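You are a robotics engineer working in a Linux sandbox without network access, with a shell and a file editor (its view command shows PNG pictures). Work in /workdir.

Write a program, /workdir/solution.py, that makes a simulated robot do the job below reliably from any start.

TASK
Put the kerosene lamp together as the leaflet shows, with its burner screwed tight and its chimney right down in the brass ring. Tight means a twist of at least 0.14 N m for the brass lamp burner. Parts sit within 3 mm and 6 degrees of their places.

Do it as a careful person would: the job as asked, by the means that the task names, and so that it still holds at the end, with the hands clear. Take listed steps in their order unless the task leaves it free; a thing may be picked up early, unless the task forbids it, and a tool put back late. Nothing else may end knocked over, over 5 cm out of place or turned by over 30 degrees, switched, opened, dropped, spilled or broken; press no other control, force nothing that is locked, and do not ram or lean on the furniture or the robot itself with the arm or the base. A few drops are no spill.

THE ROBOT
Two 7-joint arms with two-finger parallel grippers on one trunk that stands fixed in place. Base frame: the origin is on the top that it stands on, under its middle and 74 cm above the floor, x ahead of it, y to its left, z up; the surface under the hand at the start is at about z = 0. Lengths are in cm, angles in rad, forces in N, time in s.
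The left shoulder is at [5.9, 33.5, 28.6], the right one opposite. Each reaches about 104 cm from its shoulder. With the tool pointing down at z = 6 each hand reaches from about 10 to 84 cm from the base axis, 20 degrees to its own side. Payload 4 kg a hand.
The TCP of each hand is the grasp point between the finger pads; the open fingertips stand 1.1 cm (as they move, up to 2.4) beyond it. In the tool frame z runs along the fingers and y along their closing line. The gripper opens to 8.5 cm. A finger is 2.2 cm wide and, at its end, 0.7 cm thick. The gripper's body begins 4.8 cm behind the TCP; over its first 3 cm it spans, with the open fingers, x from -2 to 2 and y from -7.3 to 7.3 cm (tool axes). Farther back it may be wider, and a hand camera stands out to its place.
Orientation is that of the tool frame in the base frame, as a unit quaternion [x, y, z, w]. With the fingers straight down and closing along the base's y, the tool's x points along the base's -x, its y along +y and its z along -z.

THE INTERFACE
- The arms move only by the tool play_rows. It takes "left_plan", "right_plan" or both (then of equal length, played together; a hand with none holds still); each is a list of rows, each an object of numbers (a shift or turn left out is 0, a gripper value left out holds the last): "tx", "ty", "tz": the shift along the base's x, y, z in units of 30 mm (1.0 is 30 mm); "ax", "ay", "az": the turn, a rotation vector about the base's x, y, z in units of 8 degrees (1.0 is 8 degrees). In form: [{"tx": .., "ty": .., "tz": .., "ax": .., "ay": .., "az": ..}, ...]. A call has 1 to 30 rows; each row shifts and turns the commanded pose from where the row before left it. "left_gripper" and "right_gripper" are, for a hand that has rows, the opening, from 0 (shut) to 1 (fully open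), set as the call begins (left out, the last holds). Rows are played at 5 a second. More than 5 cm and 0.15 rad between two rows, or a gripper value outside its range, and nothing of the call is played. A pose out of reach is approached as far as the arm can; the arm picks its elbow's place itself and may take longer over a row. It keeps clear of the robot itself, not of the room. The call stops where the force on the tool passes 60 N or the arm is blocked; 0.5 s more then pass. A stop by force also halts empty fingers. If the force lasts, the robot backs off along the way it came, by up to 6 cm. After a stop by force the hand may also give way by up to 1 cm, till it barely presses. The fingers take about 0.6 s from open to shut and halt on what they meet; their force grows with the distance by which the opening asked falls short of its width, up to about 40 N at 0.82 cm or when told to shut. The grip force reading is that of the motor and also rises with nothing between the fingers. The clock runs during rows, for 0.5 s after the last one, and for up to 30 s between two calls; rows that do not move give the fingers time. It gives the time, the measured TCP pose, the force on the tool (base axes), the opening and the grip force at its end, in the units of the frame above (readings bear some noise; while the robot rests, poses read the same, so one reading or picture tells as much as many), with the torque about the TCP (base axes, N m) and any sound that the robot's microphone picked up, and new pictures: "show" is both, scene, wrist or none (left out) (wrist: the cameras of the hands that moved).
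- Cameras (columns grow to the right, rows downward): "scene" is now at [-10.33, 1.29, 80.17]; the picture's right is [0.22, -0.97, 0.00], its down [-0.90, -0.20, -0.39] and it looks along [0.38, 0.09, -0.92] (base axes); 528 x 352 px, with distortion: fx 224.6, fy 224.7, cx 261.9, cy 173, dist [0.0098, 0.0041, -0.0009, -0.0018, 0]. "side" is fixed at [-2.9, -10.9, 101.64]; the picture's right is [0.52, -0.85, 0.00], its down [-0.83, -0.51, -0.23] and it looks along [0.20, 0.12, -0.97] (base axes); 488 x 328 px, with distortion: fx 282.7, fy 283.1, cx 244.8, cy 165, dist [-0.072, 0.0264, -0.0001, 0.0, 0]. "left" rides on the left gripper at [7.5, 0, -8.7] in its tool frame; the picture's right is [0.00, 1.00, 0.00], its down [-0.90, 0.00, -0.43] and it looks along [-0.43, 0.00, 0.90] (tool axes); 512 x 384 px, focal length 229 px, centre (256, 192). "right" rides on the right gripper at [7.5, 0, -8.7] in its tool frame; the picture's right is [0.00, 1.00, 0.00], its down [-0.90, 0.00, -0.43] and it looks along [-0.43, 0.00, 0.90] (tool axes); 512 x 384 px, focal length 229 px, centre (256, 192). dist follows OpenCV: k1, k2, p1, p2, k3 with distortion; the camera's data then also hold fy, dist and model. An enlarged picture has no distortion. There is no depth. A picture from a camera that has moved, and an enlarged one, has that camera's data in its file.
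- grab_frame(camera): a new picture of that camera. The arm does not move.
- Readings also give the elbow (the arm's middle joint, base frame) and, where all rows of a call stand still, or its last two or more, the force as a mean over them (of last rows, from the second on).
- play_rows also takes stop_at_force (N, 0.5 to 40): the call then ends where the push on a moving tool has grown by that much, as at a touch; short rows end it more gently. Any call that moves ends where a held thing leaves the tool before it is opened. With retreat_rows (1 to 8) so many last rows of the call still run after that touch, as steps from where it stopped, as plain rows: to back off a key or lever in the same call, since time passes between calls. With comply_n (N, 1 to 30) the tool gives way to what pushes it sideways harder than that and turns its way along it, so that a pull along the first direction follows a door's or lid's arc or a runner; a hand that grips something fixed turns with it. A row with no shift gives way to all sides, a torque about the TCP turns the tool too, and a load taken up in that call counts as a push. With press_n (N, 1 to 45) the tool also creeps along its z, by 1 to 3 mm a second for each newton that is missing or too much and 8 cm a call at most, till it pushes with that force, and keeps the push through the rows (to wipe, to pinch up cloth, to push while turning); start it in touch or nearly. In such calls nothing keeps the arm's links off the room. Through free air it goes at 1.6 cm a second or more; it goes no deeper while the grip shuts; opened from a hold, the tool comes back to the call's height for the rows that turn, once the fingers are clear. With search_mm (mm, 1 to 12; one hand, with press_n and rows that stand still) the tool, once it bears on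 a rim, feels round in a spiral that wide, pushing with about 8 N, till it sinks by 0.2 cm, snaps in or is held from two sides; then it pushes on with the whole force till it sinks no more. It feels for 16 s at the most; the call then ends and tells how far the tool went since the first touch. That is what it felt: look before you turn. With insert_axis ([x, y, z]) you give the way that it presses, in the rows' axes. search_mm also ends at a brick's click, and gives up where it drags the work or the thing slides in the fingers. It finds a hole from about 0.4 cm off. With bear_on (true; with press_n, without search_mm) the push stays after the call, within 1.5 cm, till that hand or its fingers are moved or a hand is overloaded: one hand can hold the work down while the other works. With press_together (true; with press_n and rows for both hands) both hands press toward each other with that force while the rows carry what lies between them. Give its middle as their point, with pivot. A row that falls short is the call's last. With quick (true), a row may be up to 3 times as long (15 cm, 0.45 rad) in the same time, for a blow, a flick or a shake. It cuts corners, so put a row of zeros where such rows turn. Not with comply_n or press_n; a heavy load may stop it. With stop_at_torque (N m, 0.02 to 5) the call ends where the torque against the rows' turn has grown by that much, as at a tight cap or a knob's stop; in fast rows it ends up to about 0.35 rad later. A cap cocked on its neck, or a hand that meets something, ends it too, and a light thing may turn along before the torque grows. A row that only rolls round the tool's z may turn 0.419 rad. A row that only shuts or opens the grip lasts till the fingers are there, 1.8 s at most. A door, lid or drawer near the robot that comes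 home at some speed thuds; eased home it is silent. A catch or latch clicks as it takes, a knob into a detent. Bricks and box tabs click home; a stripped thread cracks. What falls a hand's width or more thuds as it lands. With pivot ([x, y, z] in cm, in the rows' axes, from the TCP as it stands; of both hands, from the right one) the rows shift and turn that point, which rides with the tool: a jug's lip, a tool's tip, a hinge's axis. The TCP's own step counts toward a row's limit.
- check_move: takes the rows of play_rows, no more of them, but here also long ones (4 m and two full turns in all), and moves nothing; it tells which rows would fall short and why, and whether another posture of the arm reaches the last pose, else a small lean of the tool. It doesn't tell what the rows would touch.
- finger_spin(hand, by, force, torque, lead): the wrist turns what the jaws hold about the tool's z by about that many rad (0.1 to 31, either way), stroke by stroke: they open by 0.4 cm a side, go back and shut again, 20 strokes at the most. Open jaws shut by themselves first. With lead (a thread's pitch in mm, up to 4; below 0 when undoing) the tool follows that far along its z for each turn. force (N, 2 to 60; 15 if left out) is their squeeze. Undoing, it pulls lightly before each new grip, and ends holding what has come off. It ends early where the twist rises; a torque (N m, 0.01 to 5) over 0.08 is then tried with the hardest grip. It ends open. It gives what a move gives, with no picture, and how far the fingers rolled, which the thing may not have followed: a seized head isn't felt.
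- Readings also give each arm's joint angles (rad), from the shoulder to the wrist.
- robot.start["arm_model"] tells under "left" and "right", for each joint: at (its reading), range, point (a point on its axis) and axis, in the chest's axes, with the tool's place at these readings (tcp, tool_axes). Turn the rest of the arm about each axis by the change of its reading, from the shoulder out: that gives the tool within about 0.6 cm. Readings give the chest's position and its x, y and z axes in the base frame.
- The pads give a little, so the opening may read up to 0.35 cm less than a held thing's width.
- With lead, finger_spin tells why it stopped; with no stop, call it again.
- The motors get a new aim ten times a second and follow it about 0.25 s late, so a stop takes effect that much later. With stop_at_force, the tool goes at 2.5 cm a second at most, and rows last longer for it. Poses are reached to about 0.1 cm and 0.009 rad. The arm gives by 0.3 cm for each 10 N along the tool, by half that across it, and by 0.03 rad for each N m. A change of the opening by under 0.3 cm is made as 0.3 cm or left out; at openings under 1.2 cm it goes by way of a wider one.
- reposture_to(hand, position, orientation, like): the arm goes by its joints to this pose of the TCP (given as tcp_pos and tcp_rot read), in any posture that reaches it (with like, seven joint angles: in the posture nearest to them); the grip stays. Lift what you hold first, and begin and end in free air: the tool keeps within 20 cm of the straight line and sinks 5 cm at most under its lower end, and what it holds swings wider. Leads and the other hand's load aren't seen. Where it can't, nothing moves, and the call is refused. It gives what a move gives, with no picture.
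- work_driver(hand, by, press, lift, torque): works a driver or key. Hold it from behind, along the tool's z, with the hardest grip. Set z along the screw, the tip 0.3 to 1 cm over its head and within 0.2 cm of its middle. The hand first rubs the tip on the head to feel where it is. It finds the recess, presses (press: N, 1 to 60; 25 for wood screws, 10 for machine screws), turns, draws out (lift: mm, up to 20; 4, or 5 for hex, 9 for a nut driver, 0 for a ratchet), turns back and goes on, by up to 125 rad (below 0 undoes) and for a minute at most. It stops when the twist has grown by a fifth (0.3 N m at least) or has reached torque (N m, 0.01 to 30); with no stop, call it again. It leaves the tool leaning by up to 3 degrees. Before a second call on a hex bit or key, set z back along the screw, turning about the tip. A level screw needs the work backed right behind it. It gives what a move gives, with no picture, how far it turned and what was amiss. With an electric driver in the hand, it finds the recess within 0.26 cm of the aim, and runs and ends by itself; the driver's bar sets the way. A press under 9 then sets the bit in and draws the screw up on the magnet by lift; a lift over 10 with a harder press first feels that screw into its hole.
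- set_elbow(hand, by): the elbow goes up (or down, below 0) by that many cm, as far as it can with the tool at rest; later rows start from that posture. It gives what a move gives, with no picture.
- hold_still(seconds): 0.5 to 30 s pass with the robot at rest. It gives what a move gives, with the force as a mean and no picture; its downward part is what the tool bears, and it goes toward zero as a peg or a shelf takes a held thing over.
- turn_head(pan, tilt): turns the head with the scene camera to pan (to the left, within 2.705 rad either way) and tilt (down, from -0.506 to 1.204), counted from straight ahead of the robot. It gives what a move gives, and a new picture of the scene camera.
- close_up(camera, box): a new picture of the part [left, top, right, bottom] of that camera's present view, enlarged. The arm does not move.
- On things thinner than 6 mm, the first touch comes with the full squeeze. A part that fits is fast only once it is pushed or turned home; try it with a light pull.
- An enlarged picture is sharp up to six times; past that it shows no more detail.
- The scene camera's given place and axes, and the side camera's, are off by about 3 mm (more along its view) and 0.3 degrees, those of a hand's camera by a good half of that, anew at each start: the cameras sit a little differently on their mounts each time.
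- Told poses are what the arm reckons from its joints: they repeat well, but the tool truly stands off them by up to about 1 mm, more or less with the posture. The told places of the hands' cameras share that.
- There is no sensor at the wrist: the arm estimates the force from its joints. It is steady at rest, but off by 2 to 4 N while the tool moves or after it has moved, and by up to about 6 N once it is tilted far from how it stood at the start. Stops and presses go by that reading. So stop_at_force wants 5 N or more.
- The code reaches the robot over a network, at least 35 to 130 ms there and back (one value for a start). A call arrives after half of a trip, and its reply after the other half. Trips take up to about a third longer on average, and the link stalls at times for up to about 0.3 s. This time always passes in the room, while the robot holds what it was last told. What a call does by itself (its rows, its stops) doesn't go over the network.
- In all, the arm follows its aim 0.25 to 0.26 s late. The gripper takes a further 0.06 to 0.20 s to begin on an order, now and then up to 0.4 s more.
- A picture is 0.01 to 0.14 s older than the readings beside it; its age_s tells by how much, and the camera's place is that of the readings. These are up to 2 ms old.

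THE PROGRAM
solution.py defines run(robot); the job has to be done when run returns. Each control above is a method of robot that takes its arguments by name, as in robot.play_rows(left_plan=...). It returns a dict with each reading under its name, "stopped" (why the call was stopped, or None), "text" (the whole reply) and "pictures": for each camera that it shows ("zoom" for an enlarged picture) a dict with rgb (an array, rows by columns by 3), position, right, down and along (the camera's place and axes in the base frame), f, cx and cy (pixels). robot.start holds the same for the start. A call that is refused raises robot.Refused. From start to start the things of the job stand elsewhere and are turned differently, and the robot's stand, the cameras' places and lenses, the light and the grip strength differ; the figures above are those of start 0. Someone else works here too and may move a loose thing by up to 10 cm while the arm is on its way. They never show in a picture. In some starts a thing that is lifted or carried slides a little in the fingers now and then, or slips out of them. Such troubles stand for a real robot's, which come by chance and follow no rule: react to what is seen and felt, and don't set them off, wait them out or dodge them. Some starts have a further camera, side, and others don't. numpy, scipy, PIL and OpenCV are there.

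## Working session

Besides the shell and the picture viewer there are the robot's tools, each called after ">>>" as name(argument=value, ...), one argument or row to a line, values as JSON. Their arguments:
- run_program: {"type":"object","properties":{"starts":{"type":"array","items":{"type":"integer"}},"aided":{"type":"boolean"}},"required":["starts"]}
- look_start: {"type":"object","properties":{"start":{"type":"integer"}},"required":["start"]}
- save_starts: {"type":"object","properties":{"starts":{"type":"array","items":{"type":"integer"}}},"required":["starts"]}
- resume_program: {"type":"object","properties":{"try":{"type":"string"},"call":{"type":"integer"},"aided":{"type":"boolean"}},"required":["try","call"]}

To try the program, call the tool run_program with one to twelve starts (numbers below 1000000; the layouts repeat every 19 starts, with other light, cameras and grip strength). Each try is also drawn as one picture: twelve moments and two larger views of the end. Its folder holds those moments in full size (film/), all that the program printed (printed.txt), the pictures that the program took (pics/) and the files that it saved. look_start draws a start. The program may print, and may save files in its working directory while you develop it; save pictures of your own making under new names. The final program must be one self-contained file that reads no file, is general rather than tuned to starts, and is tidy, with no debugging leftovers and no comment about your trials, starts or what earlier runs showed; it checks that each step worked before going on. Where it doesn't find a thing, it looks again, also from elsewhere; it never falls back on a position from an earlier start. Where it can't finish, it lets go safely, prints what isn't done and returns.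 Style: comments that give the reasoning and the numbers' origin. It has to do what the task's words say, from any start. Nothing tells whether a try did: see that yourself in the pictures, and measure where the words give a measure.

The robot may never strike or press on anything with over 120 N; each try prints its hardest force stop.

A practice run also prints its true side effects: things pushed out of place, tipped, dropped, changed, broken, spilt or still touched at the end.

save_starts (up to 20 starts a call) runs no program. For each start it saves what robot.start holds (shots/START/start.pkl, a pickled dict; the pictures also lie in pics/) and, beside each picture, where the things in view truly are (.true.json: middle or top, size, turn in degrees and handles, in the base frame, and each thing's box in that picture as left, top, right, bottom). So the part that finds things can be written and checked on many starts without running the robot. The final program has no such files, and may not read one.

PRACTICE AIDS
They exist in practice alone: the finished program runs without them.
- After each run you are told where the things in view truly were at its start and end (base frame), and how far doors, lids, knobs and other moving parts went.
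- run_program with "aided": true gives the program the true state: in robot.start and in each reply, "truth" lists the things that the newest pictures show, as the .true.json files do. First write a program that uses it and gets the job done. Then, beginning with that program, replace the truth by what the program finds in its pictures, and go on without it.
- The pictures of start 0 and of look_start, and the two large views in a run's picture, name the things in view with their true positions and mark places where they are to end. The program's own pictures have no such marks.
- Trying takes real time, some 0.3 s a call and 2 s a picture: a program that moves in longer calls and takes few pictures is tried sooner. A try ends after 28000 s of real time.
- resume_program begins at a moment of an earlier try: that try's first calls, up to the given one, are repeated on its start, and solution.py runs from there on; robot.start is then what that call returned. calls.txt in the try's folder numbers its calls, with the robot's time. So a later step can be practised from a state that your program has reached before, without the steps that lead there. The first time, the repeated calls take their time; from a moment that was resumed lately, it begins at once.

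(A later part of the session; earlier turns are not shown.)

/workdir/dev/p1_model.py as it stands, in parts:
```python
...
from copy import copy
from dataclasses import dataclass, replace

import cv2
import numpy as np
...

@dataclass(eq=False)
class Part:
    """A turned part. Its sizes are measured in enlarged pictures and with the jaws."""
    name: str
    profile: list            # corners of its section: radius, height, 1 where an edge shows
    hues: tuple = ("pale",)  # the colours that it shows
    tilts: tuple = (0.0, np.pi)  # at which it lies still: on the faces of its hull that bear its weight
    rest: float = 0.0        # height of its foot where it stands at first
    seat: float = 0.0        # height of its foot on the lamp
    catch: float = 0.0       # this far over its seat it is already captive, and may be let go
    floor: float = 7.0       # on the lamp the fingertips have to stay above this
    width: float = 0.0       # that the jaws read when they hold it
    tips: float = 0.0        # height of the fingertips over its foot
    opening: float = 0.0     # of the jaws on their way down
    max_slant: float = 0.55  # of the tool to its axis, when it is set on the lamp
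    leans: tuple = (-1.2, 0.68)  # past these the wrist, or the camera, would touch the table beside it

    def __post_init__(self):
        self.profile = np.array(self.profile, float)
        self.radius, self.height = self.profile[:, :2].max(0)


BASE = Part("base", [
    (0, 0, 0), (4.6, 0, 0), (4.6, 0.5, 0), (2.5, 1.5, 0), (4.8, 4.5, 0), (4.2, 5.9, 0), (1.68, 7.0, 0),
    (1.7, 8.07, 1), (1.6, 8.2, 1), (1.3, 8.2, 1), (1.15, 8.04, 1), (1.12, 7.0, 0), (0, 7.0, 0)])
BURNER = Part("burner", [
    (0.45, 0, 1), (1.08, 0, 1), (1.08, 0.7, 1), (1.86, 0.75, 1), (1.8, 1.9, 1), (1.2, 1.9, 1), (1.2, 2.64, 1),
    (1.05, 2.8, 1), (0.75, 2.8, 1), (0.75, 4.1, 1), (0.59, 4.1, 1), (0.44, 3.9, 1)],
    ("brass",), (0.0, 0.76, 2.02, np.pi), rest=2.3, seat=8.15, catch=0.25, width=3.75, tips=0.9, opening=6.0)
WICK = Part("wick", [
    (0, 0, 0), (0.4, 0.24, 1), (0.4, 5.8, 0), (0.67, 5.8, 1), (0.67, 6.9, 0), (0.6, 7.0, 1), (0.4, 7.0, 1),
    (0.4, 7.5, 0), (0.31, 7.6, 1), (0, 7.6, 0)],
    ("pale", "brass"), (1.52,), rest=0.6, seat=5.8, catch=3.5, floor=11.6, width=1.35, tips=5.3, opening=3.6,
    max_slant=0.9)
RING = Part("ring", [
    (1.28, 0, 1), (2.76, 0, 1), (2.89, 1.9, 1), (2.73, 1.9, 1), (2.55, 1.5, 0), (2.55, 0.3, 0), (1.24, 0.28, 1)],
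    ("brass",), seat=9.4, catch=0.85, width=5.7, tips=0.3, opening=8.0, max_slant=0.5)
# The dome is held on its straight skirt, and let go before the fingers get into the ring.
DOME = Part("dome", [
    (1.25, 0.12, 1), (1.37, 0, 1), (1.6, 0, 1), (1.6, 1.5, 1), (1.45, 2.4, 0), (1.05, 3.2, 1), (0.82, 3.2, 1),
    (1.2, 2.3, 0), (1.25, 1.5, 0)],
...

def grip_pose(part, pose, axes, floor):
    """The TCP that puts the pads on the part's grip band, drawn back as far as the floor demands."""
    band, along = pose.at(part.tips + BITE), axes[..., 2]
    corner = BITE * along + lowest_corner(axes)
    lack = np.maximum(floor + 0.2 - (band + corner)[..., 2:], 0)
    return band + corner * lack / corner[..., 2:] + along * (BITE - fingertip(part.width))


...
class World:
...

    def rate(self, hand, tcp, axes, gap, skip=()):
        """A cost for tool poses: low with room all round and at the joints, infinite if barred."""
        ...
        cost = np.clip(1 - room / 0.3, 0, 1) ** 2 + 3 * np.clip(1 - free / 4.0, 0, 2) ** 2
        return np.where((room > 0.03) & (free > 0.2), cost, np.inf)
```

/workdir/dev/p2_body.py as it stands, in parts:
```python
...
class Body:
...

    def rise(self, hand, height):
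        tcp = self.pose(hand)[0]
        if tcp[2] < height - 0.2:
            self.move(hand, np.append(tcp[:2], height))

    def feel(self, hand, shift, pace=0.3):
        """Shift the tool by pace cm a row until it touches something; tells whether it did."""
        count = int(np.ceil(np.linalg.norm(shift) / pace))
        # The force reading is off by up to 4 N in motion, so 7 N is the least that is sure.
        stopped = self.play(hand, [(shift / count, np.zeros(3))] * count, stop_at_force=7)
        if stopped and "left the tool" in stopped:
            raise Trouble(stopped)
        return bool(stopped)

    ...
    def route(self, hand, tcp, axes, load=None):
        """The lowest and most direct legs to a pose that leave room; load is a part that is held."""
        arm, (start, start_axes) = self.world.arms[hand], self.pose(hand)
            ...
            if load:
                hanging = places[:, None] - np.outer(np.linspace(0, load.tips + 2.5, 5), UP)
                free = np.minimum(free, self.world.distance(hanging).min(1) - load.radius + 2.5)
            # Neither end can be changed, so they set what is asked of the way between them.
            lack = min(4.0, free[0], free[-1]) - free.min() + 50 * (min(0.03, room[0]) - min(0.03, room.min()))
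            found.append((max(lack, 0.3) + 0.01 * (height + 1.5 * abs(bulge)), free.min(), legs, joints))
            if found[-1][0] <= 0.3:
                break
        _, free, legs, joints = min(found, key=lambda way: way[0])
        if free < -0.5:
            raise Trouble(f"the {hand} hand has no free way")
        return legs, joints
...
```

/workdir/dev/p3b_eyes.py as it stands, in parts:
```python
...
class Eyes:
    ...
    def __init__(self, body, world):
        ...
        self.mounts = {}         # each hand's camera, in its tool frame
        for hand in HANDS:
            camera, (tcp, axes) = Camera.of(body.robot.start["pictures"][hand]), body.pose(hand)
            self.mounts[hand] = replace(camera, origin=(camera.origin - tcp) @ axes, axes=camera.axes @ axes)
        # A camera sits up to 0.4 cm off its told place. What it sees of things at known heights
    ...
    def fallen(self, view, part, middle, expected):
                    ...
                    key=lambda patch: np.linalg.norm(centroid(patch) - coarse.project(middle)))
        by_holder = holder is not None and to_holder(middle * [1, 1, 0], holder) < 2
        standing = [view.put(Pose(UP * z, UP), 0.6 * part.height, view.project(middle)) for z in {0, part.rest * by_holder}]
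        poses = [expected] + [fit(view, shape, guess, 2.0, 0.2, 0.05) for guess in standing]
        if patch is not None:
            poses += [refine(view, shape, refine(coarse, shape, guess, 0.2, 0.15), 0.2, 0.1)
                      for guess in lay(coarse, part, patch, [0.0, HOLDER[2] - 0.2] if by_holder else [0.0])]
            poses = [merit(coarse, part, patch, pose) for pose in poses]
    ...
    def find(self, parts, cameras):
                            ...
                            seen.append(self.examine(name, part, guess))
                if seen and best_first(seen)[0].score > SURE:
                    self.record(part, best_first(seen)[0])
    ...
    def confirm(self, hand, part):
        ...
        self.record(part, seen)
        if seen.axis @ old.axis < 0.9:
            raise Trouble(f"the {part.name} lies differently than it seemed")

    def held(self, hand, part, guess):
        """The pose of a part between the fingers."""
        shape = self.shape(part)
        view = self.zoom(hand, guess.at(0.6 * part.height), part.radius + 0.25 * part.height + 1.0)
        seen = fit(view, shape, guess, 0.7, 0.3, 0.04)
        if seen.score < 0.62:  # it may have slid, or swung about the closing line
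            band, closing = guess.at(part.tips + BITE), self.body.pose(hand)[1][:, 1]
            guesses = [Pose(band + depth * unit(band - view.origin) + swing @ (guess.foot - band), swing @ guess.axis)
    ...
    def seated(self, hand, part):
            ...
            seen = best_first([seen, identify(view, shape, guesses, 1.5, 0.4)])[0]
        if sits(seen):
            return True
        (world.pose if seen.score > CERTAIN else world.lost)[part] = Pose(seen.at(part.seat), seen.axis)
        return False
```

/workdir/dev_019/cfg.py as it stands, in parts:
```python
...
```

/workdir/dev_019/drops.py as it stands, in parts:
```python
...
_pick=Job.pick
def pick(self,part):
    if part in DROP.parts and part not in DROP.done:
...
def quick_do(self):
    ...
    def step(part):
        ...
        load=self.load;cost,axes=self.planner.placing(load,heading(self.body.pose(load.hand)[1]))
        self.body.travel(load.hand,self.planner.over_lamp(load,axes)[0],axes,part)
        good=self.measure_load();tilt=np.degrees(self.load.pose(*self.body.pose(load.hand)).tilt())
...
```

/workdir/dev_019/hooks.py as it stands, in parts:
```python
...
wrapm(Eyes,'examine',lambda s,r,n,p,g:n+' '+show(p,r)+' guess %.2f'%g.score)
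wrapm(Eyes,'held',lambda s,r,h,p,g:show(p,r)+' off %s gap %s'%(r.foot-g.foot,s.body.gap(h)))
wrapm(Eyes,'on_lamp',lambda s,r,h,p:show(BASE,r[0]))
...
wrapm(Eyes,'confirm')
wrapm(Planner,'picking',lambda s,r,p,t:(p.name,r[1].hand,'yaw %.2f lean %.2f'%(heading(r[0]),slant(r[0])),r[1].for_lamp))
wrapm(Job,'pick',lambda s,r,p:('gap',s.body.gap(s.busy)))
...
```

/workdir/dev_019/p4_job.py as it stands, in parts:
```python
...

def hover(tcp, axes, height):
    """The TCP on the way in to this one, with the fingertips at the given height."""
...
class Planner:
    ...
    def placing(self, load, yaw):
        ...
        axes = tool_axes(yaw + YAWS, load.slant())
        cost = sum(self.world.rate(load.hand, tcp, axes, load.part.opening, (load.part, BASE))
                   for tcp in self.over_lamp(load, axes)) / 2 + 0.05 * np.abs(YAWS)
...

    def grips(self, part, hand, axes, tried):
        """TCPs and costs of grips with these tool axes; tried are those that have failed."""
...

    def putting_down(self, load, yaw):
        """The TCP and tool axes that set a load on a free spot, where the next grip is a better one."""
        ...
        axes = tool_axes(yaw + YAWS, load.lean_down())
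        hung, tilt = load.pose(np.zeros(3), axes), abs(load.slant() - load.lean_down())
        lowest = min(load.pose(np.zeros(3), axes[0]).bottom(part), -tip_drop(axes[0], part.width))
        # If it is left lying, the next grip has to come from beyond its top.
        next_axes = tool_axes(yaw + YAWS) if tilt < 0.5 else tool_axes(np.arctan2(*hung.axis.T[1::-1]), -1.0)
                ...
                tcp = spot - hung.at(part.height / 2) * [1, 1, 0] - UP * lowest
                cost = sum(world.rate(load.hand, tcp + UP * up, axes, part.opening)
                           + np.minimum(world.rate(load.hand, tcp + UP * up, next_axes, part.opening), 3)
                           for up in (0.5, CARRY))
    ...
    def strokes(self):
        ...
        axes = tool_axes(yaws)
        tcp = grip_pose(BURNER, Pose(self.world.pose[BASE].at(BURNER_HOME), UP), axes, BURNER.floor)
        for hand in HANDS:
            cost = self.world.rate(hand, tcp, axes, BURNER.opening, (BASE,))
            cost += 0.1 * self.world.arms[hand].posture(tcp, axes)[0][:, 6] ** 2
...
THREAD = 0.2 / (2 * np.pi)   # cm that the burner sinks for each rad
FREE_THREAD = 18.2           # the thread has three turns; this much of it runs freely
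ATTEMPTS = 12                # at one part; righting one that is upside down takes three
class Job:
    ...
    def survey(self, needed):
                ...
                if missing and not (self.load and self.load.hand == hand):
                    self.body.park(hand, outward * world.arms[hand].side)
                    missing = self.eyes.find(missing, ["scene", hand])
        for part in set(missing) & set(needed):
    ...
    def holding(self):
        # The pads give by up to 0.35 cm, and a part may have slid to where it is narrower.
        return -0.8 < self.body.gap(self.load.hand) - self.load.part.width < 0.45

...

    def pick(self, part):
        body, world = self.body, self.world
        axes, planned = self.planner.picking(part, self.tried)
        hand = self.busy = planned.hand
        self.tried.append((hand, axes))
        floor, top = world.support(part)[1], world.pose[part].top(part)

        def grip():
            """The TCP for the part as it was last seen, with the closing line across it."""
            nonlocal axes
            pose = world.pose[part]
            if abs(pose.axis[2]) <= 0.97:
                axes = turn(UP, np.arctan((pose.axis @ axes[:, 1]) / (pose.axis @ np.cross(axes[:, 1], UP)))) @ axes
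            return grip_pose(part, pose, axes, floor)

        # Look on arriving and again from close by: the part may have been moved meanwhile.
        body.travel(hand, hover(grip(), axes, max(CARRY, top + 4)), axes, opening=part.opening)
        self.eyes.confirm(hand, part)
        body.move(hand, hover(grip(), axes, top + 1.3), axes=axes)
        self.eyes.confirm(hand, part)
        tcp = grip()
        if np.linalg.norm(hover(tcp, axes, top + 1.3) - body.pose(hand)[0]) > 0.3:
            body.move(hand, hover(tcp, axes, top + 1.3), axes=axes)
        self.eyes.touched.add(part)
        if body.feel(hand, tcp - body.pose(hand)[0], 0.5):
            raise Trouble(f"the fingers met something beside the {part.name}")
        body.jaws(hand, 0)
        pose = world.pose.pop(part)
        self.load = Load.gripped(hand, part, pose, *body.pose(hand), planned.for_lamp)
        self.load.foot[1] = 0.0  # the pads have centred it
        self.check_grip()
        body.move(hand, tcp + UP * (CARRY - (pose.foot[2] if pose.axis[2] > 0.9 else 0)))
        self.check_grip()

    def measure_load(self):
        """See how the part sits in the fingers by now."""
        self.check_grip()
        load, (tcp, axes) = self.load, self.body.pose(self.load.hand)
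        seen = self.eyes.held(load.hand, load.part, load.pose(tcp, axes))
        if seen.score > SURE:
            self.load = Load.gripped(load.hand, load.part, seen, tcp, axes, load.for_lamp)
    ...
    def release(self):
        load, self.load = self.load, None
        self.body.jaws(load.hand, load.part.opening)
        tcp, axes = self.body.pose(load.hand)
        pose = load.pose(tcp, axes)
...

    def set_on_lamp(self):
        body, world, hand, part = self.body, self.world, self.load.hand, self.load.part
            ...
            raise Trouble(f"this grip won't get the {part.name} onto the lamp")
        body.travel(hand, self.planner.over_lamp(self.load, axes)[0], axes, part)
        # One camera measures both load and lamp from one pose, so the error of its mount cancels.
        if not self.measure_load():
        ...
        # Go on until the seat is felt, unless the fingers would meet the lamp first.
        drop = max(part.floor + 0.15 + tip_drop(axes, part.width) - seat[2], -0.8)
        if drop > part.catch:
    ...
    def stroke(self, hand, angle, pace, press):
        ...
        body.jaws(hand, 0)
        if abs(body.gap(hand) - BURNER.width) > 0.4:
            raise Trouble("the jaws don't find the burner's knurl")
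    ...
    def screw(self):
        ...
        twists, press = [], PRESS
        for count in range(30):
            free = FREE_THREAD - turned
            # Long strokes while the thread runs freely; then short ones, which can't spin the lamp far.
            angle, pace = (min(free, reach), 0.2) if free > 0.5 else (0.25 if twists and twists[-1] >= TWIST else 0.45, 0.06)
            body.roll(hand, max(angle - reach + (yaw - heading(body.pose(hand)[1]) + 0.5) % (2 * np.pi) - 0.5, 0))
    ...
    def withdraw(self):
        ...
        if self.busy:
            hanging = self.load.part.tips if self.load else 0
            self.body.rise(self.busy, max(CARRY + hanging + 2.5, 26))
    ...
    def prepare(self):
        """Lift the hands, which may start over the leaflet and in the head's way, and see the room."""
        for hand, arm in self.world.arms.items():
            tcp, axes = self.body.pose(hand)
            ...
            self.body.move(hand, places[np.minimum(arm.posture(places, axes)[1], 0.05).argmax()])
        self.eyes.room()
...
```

```bash
cd /workdir/dev; python - <<'EOF'
def sub(s,a,b,n=1):
    assert s.count(a)>=1,a
    if n==1: assert s.count(a)==1,(a,s.count(a))
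    return s.replace(a,b)
s=open('p1_model.py').read()
a=s.index('@dataclass(eq=False)\nclass Part');b=s.index('ORDER = ')
s=s[:a]+'''@dataclass
class Grip:
    width: float             # that the jaws read on the part
    opening: float           # of the jaws on their way down
    tips: float              # height of the fingertips over the part's foot
    skew: float = 0.0        # the tool's heading from the axis of a part that lies


@dataclass(eq=False)
class Part:
    """A turned part. Its sizes are measured in enlarged pictures and with the jaws."""
    name: str
    profile: list            # corners of its section: radius, height, 1 where an edge shows
    hues: tuple = ("pale",)  # the colours that it shows
    tilts: tuple = (0.0, np.pi)  # at which it lies still: on the faces of its hull that bear its weight
    rest: float = 0.0        # height of its foot where it stands at first
    seat: float = 0.0        # height of its foot on the lamp
    catch: float = 0.0       # this far over its seat it is already captive, and may be let go
    floor: float = 7.0       # on the lamp the fingertips have to stay above this
    grip: Grip = None
    spare: Grip = None       # only to take it elsewhere, if it lies too near to something for the other
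    max_slant: float = 0.55  # of the tool to its axis, when it is set on the lamp
    leans: tuple = (-1.2, 0.68)  # past these the wrist, or the camera, would touch the table beside it

    def __post_init__(self):
        self.profile = np.array(self.profile, float)
        self.radius, self.height = self.profile[:, :2].max(0)


BASE = Part("base", [
    (0, 0, 0), (4.6, 0, 0), (4.6, 0.5, 0), (2.5, 1.5, 0), (4.8, 4.5, 0), (4.2, 5.9, 0), (1.68, 7.0, 0),
    (1.7, 8.07, 1), (1.6, 8.2, 1), (1.3, 8.2, 1), (1.15, 8.04, 1), (1.12, 7.0, 0), (0, 7.0, 0)])
BURNER = Part("burner", [
    (0.45, 0, 1), (1.08, 0, 1), (1.08, 0.7, 1), (1.86, 0.75, 1), (1.8, 1.9, 1), (1.2, 1.9, 1), (1.2, 2.64, 1),
    (1.05, 2.8, 1), (0.75, 2.8, 1), (0.75, 4.1, 1), (0.59, 4.1, 1), (0.44, 3.9, 1)],
    hues=("brass",), tilts=(0.0, 0.76, 2.02, np.pi), rest=2.3, seat=8.15, catch=0.25,
    grip=Grip(3.75, 6.0, 0.9), spare=Grip(4.3, 6.4, 1.0, np.pi / 2))
WICK = Part("wick", [
    (0, 0, 0), (0.4, 0.24, 1), (0.4, 5.8, 0), (0.67, 5.8, 1), (0.67, 6.9, 0), (0.6, 7.0, 1), (0.4, 7.0, 1),
    (0.4, 7.5, 0), (0.31, 7.6, 1), (0, 7.6, 0)],
    hues=("pale", "brass"), tilts=(1.52,), rest=0.6, seat=5.8, catch=3.5, floor=11.6,
    grip=Grip(1.35, 3.6, 5.3), spare=Grip(0.9, 2.6, 1.2), max_slant=0.9)
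RING = Part("ring", [
    (1.28, 0, 1), (2.76, 0, 1), (2.89, 1.9, 1), (2.73, 1.9, 1), (2.55, 1.5, 0), (2.55, 0.3, 0), (1.24, 0.28, 1)],
    hues=("brass",), seat=9.4, catch=0.85, grip=Grip(5.7, 8.0, 0.3), max_slant=0.5)
# The dome is held on its straight skirt, and let go before the fingers get into the ring.
DOME = Part("dome", [
    (1.25, 0.12, 1), (1.37, 0, 1), (1.6, 0, 1), (1.6, 1.5, 1), (1.45, 2.4, 0), (1.05, 3.2, 1), (0.82, 3.2, 1),
    (1.2, 2.3, 0), (1.25, 1.5, 0)],
    tilts=(0.0, 1.73, np.pi), seat=9.7, catch=1.9, floor=11.3,
    grip=Grip(3.15, 5.4, 0.65), spare=Grip(3.3, 5.4, 0.65, np.pi / 2), max_slant=0.2)
CHIMNEY = Part("chimney", [
    (2.5, 0, 0), (2.5, 1.7, 0), (3.42, 4.7, 0), (3.47, 6.0, 0), (3.34, 7.02, 1), (3.23, 7.13, 1), (2.33, 10.0, 0),
    (1.9, 12.0, 0), (1.95, 13.58, 0), (2.0, 13.58, 1), (2.0, 14.0, 1), (1.69, 14.0, 1), (1.5, 0, 0)],
    tilts=(0.0, 1.76, np.pi), seat=9.7, catch=0.8,
    grip=Grip(3.85, 6.6, 11.7), spare=Grip(5.1, 7.6, 0.0), max_slant=0.5, leans=(-1.5, 1.2))
'''+s[b:]
s=sub(s,'def grip_pose(part, pose, axes, floor):','def grip_pose(grip, pose, axes, floor):')
s=sub(s,"pose.at(part.tips + BITE)","pose.at(grip.tips + BITE)")
s=sub(s,"fingertip(part.width))","fingertip(grip.width))")
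s=sub(s,"def rate(self, hand, tcp, axes, gap, skip=()):","def rate(self, hand, tcp, axes, gap, skip=(), least=0.2):")
s=sub(s,"(free > 0.2)","(free > least)")
open('p1_model.py','w').write(s)

s=open('p2_body.py').read()
a=s.index('    def rise(');b=s.index('    def feel(')
s=s[:a]+'''    def rise(self, hand, height):
        """Go straight up as far as the arm reaches, and draw it in for the rest of the height."""
        arm, (tcp, axes) = self.world.arms[hand], self.pose(hand)
        if tcp[2] > height - 0.2:
            return
        above = np.linspace(tcp, np.append(tcp[:2], height), 30)
        inward = above[-1] + np.outer(np.arange(20), unit((arm.shoulder - tcp) * [1, 1, 0]))
        room = arm.posture(above, axes)[1]
        enough = min(room[0], 0.02)
        self.move(hand, above[np.cumprod(room >= enough).sum() - 1],
                  inward[np.minimum(arm.posture(inward, axes)[1], enough).argmax()])

'''+s[b:]
s=sub(s,'''that leave room; load is a part that is held."""''','''that leave room for the arm and its load."""''')
s=sub(s,'''                hanging = places[:, None] - np.outer(np.linspace(0, load.tips + 2.5, 5), UP)
                free = np.minimum(free, self.world.distance(hanging).min(1) - load.radius + 2.5)''','''                spine = load.pose(places, turns).at(np.linspace(0, load.part.height, 5)[:, None, None])
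                free = np.minimum(free, self.world.distance(spine).min(0) - load.part.radius + 2.0)''')
s=sub(s,'''            lack = min(4.0, free[0], free[-1]) - free.min() + 50 * (min(0.03, room[0]) - min(0.03, room.min()))
            found.append((max(lack, 0.3) + 0.01 * (height + 1.5 * abs(bulge)), free.min(), legs, joints))
            if found[-1][0] <= 0.3:
                break
        _, free, legs, joints = min(found, key=lambda way: way[0])
        if free < -0.5:
''','''            ends = min(4.0, free[0], free[-1])
            lack = ends - free.min() + 50 * (min(0.03, room[0]) - min(0.03, room.min()))
            barred = free.min() < min(ends, 0) - 0.5
            found.append((barred, max(lack, 0.3) + 0.01 * (height + 1.5 * abs(bulge)), legs, joints))
            if found[-1][1] <= 0.3:
                break
        barred, _, legs, joints = min(found, key=lambda way: way[:2])
        if barred:
''')
open('p2_body.py','w').write(s)

s=open('p3b_eyes.py').read()
s=sub(s,'''    def held(self, hand, part, guess):
        """The pose of a part between the fingers."""
        shape = self.shape(part)
''','''    def held(self, load):
        """The pose of a part between the fingers."""
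        hand, part = load.hand, load.part
        shape, guess = self.shape(part), load.pose(*self.body.pose(hand))
''')
s=sub(s,"guess.at(part.tips + BITE)","guess.at(load.grip.tips + BITE)")
s=sub(s,'''        if sits(seen):
            return True
        (world.pose if seen.score > CERTAIN else world.lost)[part] = Pose(seen.at(part.seat), seen.axis)
        return False''','''        if sits(seen):
            world.lost.pop(part, None)
            return True
        self.record(part, Pose(seen.at(part.seat), seen.axis))
        if seen.score < 0.58:  # with this many poses to choose from, the lamp's own edges bear out 0.55
            world.lose(part)
        return False''')
s=sub(s,'''        by_holder = holder is not None and to_holder(middle * [1, 1, 0], holder) < 2
        standing = [view.put(Pose(UP * z, UP), 0.6 * part.height, view.project(middle)) for z in {0, part.rest * by_holder}]
''','''        pixel = coarse.project(middle) if patch is None else centroid(patch)
        on_holder = holder is not None and to_holder(coarse.at_height(pixel, 4.0) * [1, 1, 0], holder) < 0.5
        standing = [coarse.put(Pose(UP * z, UP), 0.6 * part.height, pixel) for z in {0.0, part.rest * on_holder}]
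''')
s=sub(s,"if by_holder else","if on_holder else")
s=sub(s,"if seen and best_first(seen)[0].score > SURE:","if seen and best_first(seen)[0].score > SURE + 0.04 * (part in self.touched):")
s=sub(s,'''        if seen.axis @ old.axis < 0.9:
''','''        if seen.axis @ old.axis < 0.9 or np.linalg.norm(seen.at(part.height / 2) - old.at(part.height / 2)) > 2.2:
''')
open('p3b_eyes.py','w').write(s)

s=open('p4_job.py').read()
a=s.index('@dataclass\nclass Load');b=s.index('def hover(')
s=s[:a]+'''@dataclass
class Load:
    """A part in a hand; its foot and axis are in the tool frame."""
    hand: str
    part: Part
    grip: Grip
    foot: np.ndarray = None
    axis: np.ndarray = None
    for_lamp: bool = False   # otherwise it has to be set down and gripped anew first

    def seen_at(self, pose, tcp, axes):
        return replace(self, foot=(pose.foot - tcp) @ axes, axis=pose.axis @ axes)

    def pose(self, tcp, axes):
        return Pose(tcp + axes @ self.foot, axes @ self.axis)

    def slant(self):
        return 0.0 if self.grip.skew else slant(np.eye(3), self.axis)

    def lean_down(self):
        """The lean to put it on the table with: as near to upright as may be, unless it has to lie."""
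        lying = self.part is WICK or self.grip is self.part.spare
        return np.clip(self.slant() - lying * np.sign(self.slant()) * np.pi / 2, *self.part.leans)


'''+s[b:]
s=sub(s,"load.part.opening, (load.part, BASE))","load.grip.opening, (load.part, BASE))")
a=s.index('    def grips(');b=s.index('    def putting_down(')
s=s[:a]+'''    def gripping(self, load, axes, tried):
        """The cost, TCP and axes of the best of these ways to take a load up; tried are those that failed."""
        world, hand, part, arm = self.world, load.hand, load.part, self.world.arms[load.hand]
        pose, (support, floor) = world.pose[part], world.support(part)
        tcp = grip_pose(load.grip, pose, axes, floor)
        places = np.array([tcp, hover(tcp, axes, max(CARRY, pose.top(part) + 4)), tcp + UP * CARRY])
        # The spheres are fatter than the fingers and the base's handle is only on one side, so as
        # a last resort a tighter way may be felt out.
        cost = np.minimum(world.rate(hand, places, axes, load.grip.opening, (part, support)).sum(0),
                          world.rate(hand, places, axes, load.grip.opening, (part, support, HANDLE), -0.5).sum(0) + 16)
        cost += 0.05 * np.abs(arm.posture(tcp, axes)[0][:, 6]) + 4 * np.abs(slant(axes))
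        for old in (old for old_hand, old in tried if old_hand == hand):
            cost += 0.3 + 2.0 * (Rotation.from_matrix(axes @ old.T).magnitude() < 0.6)
        best = cost.argmin()
        return cost[best] + np.linalg.norm((pose.foot - arm.shoulder)[:2]) / 100, tcp[best], axes[best]

    def picking(self, part, tried):
        """The tool axes that suit a loose part best, and the load that it will then be."""
        pose, choices = self.world.pose[part], []
        ways = [(part.grip, YAWS)]
        if abs(pose.axis[2]) <= 0.97:  # the pads have to meet a lying part squarely
            ways = [(grip, np.array([np.arctan2(pose.axis[1], pose.axis[0]) + grip.skew + half_turn]))
                    for grip in (part.grip, part.spare) if grip for half_turn in (0, np.pi)]
        for hand, lean, (grip, yaws) in product(HANDS, LEANS, ways):
            cost, tcp, axes = self.gripping(Load(hand, part, grip), tool_axes(yaws, lean), tried)
            load = Load(hand, part, grip).seen_at(pose, tcp, axes)
            if np.isfinite(cost) and grip is part.grip and abs(load.slant()) <= part.max_slant:
                choices.append((cost + self.placing(load, heading(axes))[0], axes, replace(load, for_lamp=True)))
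            # Otherwise it goes by way of the table; twice, if it can't be righted in one go.
            left_over = abs(load.slant() - load.lean_down()) if grip is part.grip else 2.0
            choices.append((cost + 7 + 0.5 * abs(load.slant()) + 12 * left_over, axes, load))
        cost, axes, load = min(choices, key=lambda choice: choice[0])
        if not np.isfinite(cost):
            raise Trouble(f"no hand can get at the {part.name}")
        return axes, load

'''+s[b:]
s=sub(s,'''        hung, tilt = load.pose(np.zeros(3), axes), abs(load.slant() - load.lean_down())
        lowest = min(load.pose(np.zeros(3), axes[0]).bottom(part), -tip_drop(axes[0], part.width))
''','''        hung, first = load.pose(np.zeros(3), axes), load.pose(np.zeros(3), axes[0])
        tilt, lowest = first.tilt(), min(first.bottom(part), -tip_drop(axes[0], load.grip.width))
''')
s=sub(s,"tcp + UP * up, axes, part.opening)","tcp + UP * up, axes, load.grip.opening)")
s=sub(s,"next_axes, part.opening)","next_axes, part.grip.opening)")
s=s.replace("grip_pose(BURNER, ","grip_pose(BURNER.grip, ").replace("BURNER.opening","BURNER.grip.opening").replace("BURNER.width","BURNER.grip.width")
s=sub(s,"self.load.part.width < 0.45","self.load.grip.width < 0.45")
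a=s.index('    def pick(');b=s.index('    def set_on_lamp(')
s=s[:a]+'''    def pick(self, part):
        body, world, touched = self.body, self.world, part in self.eyes.touched
        axes, planned = self.planner.picking(part, self.tried)
        hand, grip = planned.hand, planned.grip
        self.busy = hand
        self.tried.append((hand, axes))
        floor, top = world.support(part)[1], world.pose[part].top(part)

        def aim():
            """The TCP for the part as it was last seen, with the pads square to it."""
            nonlocal axes
            pose = world.pose[part]
            if abs(pose.axis[2]) <= 0.97:
                off = np.arctan2(pose.axis[1], pose.axis[0]) + grip.skew - heading(axes)
                axes = turn(UP, wrap(2 * off) / 2) @ axes
            return grip_pose(grip, pose, axes, floor)

        def feel_to(place):
            if body.feel(hand, place - body.pose(hand)[0], 0.5):
                raise Trouble(f"the fingers met something beside the {part.name}")

        # Look on arriving and again from close by: the part may have been moved meanwhile.
        body.travel(hand, hover(aim(), axes, max(CARRY, top + 4)), axes, opening=grip.opening)
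        self.eyes.confirm(hand, part)
        if touched:  # it may lie right beside something taller
            body.move(hand, hover(aim(), axes, max(top + 1.3, 10)), axes=axes)
            feel_to(hover(aim(), axes, top + 1.3))
        else:
            body.move(hand, hover(aim(), axes, top + 1.3), axes=axes)
        self.eyes.confirm(hand, part)
        tcp = aim()
        if touched or np.linalg.norm(hover(tcp, axes, top + 1.3) - body.pose(hand)[0]) > 0.3:
            body.move(hand, hover(tcp, axes, top + 1.3), axes=axes)
        self.eyes.touched.add(part)
        feel_to(tcp)
        body.jaws(hand, 0)
        pose = world.pose.pop(part)
        self.load = planned.seen_at(pose, *body.pose(hand))
        self.load.foot[1] = -self.load.axis[1] * (grip.tips + BITE)  # the pads have centred it
        self.check_grip()
        body.move(hand, tcp + UP * (CARRY - (pose.foot[2] if pose.axis[2] > 0.9 else 0)))
        self.check_grip()

    def measure_load(self):
        """See how the part sits in the fingers by now."""
        self.check_grip()
        seen = self.eyes.held(self.load)
        if seen.score > SURE:
            self.load = self.load.seen_at(seen, *self.body.pose(self.load.hand))
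        return seen.score > SURE

    def release(self):
        """Let go and rise; until it is seen again, the part counts as lost where it was left."""
        load, self.load = self.load, None
        tcp, axes = self.body.pose(load.hand)
        pose = self.world.lost[load.part] = load.pose(tcp, axes)
        self.body.jaws(load.hand, load.grip.opening)
        self.body.rise(load.hand, max(CARRY, pose.top(load.part) + 2.5) + tip_drop(axes, load.grip.opening))
        return pose

    def set_aside(self):
        """Put the load on the table, upright if the grip allows, to be gripped anew."""
        body, hand, part = self.body, self.load.hand, self.load.part
        self.measure_load()
        tcp, axes = self.planner.putting_down(self.load, heading(body.pose(hand)[1]))
        body.travel(hand, tcp + UP * CARRY, axes, self.load)
        self.measure_load()
        low = min(self.load.pose(tcp, axes).bottom(part), tcp[2] - tip_drop(axes, self.load.grip.width))
        body.move(hand, tcp + UP * (1.2 - low))
        body.feel(hand, -2.2 * UP, 0.2)
        self.tried = []
        pose = self.release()
        if pose.tilt() < 0.2:  # otherwise it topples, and has to be sought
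            self.eyes.record(part, Pose(pose.foot * [1, 1, 0], UP))

'''+s[b:]
s=sub(s,"[0], axes, part)\n        # One camera","[0], axes, self.load)\n        # One camera")
s=sub(s,"tip_drop(axes, part.width) - seat[2]","tip_drop(axes, part.grip.width) - seat[2]")
s=sub(s,"self.body.jaws(load.hand, load.part.opening)\n            # The first","self.body.jaws(load.hand, load.grip.opening)\n            # The first")
s=sub(s,"hanging = self.load.part.tips if self.load else 0","hanging = self.load.grip.tips if self.load else 0")
a=s.index('        for hand, arm in self.world.arms.items():');b=s.index('        self.eyes.room()')
s=s[:a]+'''        for hand in HANDS:
            self.body.rise(hand, 42.0)
'''+s[b:]
s=sub(s,'''                    self.body.park(hand, outward * world.arms[hand].side)
''','''                    with suppress(Trouble):  # any viewpoint is better than none
                        self.body.park(hand, outward * world.arms[hand].side)
''')
s=sub(s,"FREE_THREAD = 18.2 ","FREE_THREAD = 18.0 ")
s=sub(s,"for count in range(30):","for count in range(40):")
s=sub(s,"(0.25 if twists and twists[-1] >= TWIST else 0.45, 0.06)","(0.02 * press, 0.06)")
open('p4_job.py','w').write(s)
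s=open('p1_model.py').read()
s=sub(s,"from dataclasses import dataclass, replace\n","from dataclasses import dataclass, replace\nfrom itertools import product\n")
open('p1_model.py','w').write(s)

s=open('hooks.py').read()
s=sub(s,"wrapm(Eyes,'held',lambda s,r,h,p,g:show(p,r)+' off %s gap %s'%(r.foot-g.foot,s.body.gap(h)))","wrapm(Eyes,'held',lambda s,r,l:show(l.part,r)+' off %s gap %s'%(r.foot-l.pose(*s.body.pose(l.hand)).foot,s.body.gap(l.hand)))")
s=sub(s,"r[1].for_lamp))","r[1].for_lamp,'spare' if r[1].grip is p.spare else ''))")
open('hooks.py','w').write(s)
s=open('drops.py').read()
s=sub(s,"[0],axes,part)","[0],axes,load)")
open('drops.py','w').write(s)
EOF
./mk.sh p1_model.py p2_body.py p3a_fit.py p3b_eyes.py p4_job.py; cd ../tmp
python - <<'EOF'
s=open('offplan.py').read()
a=s.index('  for p in ORDER:\n    L=');b=s.index('  for i in range(19):')
open('offplan.py','w').write(s[:a]+s[b:])
EOF
cat > offlie.py <<'EOF'
from offplan import *
from collections import Counter
rng=np.random.default_rng(0)
def lying(w,p,tilt,gap):
    w.pose.pop(p,None);home=HOME[p]
    for _ in range(3000):
        a=turn(UP,rng.uniform(0,7))@[np.sin(tilt),0,np.cos(tilt)];q=Pose(0*UP,a)
        q=Pose(home*[1,1,0]+np.r_[rng.normal(0,6,2),0]-a*[1,1,0]*p.height/2-UP*q.bottom(p),a)
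        r,z,_=p.profile.T;d=(w.distance(q.at(z[:,None]),(HANDLE,))-r).min()
        if gap[0]<d<gap[1] and w.over_table(q.foot)>3: return q
if __name__=='__main__':
 for p in ORDER:
    for tilt in p.tilts:
      if tilt==0 or (tilt>3 and p is CHIMNEY): continue
      for gap in((0,.3),(1,30)):
        C=Counter();t0=time.time()
        for i in range(19):
            w,P=world(i);HOME={k:v.foot for k,v in w.pose.items()}
            for k in ORDER[:ORDER.index(p)]: w.pose.pop(k);w.fitted[k]=k.seat
            q=lying(w,p,tilt,gap)
            if q is None: continue
            w.pose[p]=q
            try:
                ax,l=P.picking(p,[]);r='lamp'
                tcp=grip_pose(l.grip,q,ax,0);tight=not np.isfinite(w.rate(l.hand,tcp,ax,l.grip.opening,(p,)))
                if not l.for_lamp:
                    w.pose.pop(p);P.putting_down(l,heading(ax));r='spare' if l.grip is p.spare else '>%.1f'%(round(abs(l.slant()-l.lean_down())*2)/2)
                r+='T'*tight
            except Trouble as e:r=str(e)[:12]
            C[r]+=1
        print(p.name,'%.0f'%np.degrees(tilt),gap,dict(C),'%.1fs'%((time.time()-t0)/19),flush=True)
EOF
(OMP_NUM_THREADS=1 python offplan.py > o0 2>&1 & OMP_NUM_THREADS=1 python offlie.py >o1 2>&1; wait); cat o0 o1
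```

```text
0 burner:r-0.18 screw:right 3.1 wick:r+0.00 ring:l+0.00 dome:r+0.18 chimney:l+0.09 0.6s
1 burner:r+0.09 screw:left 3.1 wick:r+0.00 ring:l+0.00 dome:l+0.00 chimney:r+0.09 0.6s
2 burner:l+0.18 screw:right 3.1 wick:l+0.09 ring:r+0.00 dome:l+0.09 chimney:l+0.00 0.6s
3 burner:r+0.18 screw:left 3.1 wick:r+0.09 ring:r+0.00 dome:l+0.09 chimney:l+0.00 0.6s
4 burner:r-0.09 screw:right 3.1 wick:r+0.00 ring:l+0.00 dome:l+0.00 chimney:r+0.00 0.6s
5 burner:r+0.00 screw:left 3.1 wick:r+0.00 ring:l+0.00 dome:l+0.00 chimney:r+0.00 0.6s
6 burner:l+0.18 screw:right 3.1 wick:r-0.09 ring:r+0.09 dome:r+0.00 chimney:l+0.00 0.6s
7 burner:l+0.00 screw:right 3.1 wick:l+0.00 ring:l+0.00 dome:r+0.00 chimney:r+0.00 0.6s
8 burner:r+0.00 screw:left 3.1 wick:r+0.00 ring:l+0.00 dome:l+0.00 chimney:r+0.00 0.6s
9 burner:r-0.09 screw:left 3.1 wick:r+0.00 ring:l+0.00 dome:l+0.00 chimney:r+0.09 0.6s
10 burner:r+0.18 screw:left 2.3 wick:r+0.09 ring:l+0.00 dome:l+0.00 chimney:r+0.00 0.6s
11 burner:l+0.00 screw:right 3.1 wick:l+0.00 ring:r-0.09 dome:l+0.00 chimney:r+0.00 0.6s
12 burner:l+0.30 screw:right 3.1 wick:l+0.45 ring:l+0.00 dome:l+0.09 chimney:l+0.00 0.6s
13 burner:r+0.00 screw:right 3.1 wick:r+0.00 ring:l+0.30 dome:l+0.00 chimney:r+0.09 0.6s
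14 burner:l+0.18 screw:right 2.3 wick:l+0.18 ring:r+0.00 dome:r+0.00 chimney:l+0.09 0.6s
15 burner:r+0.00 screw:left 3.1 wick:r+0.00 ring:l+0.00 dome:r+0.00 chimney:r+0.00 0.6s
16 burner:l+0.55 screw:right 3.1 wick:r+0.09 ring:l+0.00 dome:l+0.00 chimney:r+0.18 0.6s
17 burner:l+0.00 screw:right 3.1 wick:l-0.09 ring:l-0.09 dome:l+0.00 chimney:r+0.00 0.6s
18 burner:r+0.09 screw:right 3.1 wick:r+0.00 ring:l+0.09 dome:r+0.00 chimney:r+0.00 0.6s
burner 44 (0, 0.3) {'spare': 6, 'lamp': 3, '>0.0': 2, 'spareT': 2, 'lampT': 1, 'no hand can ': 4, '>0.5T': 1} 0.5s
burner 44 (1, 30) {'lampT': 2, 'no hand can ': 2, 'lamp': 9, '>0.0': 3, '>0.5': 2, 'spare': 1} 0.3s
burner 116 (0, 0.3) {'>2.0T': 1, '>0.5T': 3, '>0.5': 3, '>1.5T': 2, '>0.0T': 2, 'no hand can ': 2, '>0.0': 3, '>1.0': 1, 'spareT': 2} 0.5s
burner 116 (1, 30) {'>0.5': 3, '>0.0': 8, 'no hand can ': 1, '>1.0': 3, 'spare': 2, '>0.0T': 2} 0.5s
burner 180 (0, 0.3) {'>1.5': 15, '>1.5T': 3, '>2.0': 1} 0.5s
burner 180 (1, 30) {'>1.5': 19} 0.5s
wick 87 (0, 0.3) {'no hand can ': 7, 'spare': 6, 'spareT': 2, '>1.5': 1, 'lamp': 1, '>1.5T': 2} 0.4s
wick 87 (1, 30) {'spareT': 1, 'spare': 7, '>1.5': 8, 'lamp': 2, 'lampT': 1} 0.5s
ring 180 (0, 0.3) {'>1.5T': 3, '>1.5': 15, '>2.0': 1} 0.5s
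ring 180 (1, 30) {'>1.5': 16, '>1.5T': 1, '>2.0': 2} 0.5s
dome 99 (0, 0.3) {'spareT': 4, '>1.0T': 2, '>0.0': 4, 'no hand can ': 2, '>0.0T': 2, 'spare': 3, '>0.5': 2} 0.5s
dome 99 (1, 30) {'>1.0': 1, '>0.5': 6, '>0.0': 9, 'spareT': 1, '>0.0T': 1, '>1.0T': 1} 0.5s
dome 180 (0, 0.3) {'>1.5': 15, '>2.0': 1, '>1.5T': 3} 0.5s
dome 180 (1, 30) {'>1.5': 18, '>2.0': 1} 0.5s
chimney 101 (0, 0.3) {'>0.0': 10, 'spareT': 1, '>0.5': 2, 'spare': 2, '>0.5T': 1, '>1.0': 2, '>0.0T': 1} 0.6s
chimney 101 (1, 30) {'spare': 3, '>0.0': 12, '>0.5': 3, '>1.0': 1} 0.5s
```

```bash
cd /workdir/dev; echo "SEED=1;POOL=[0,1,3];NDROP=2;QUICK=True;ATTEMPTS=6" > cfg.py; ./mk.sh p1_model.py p2_body.py p3a_fit.py p3b_eyes.py p4_job.py hooks.py cfg.py drops.py; cd ..; python -c "import solution"; python -m pyflakes solution.py 2>&1 | head
```

```text
python3.13: No module named pyflakes
```

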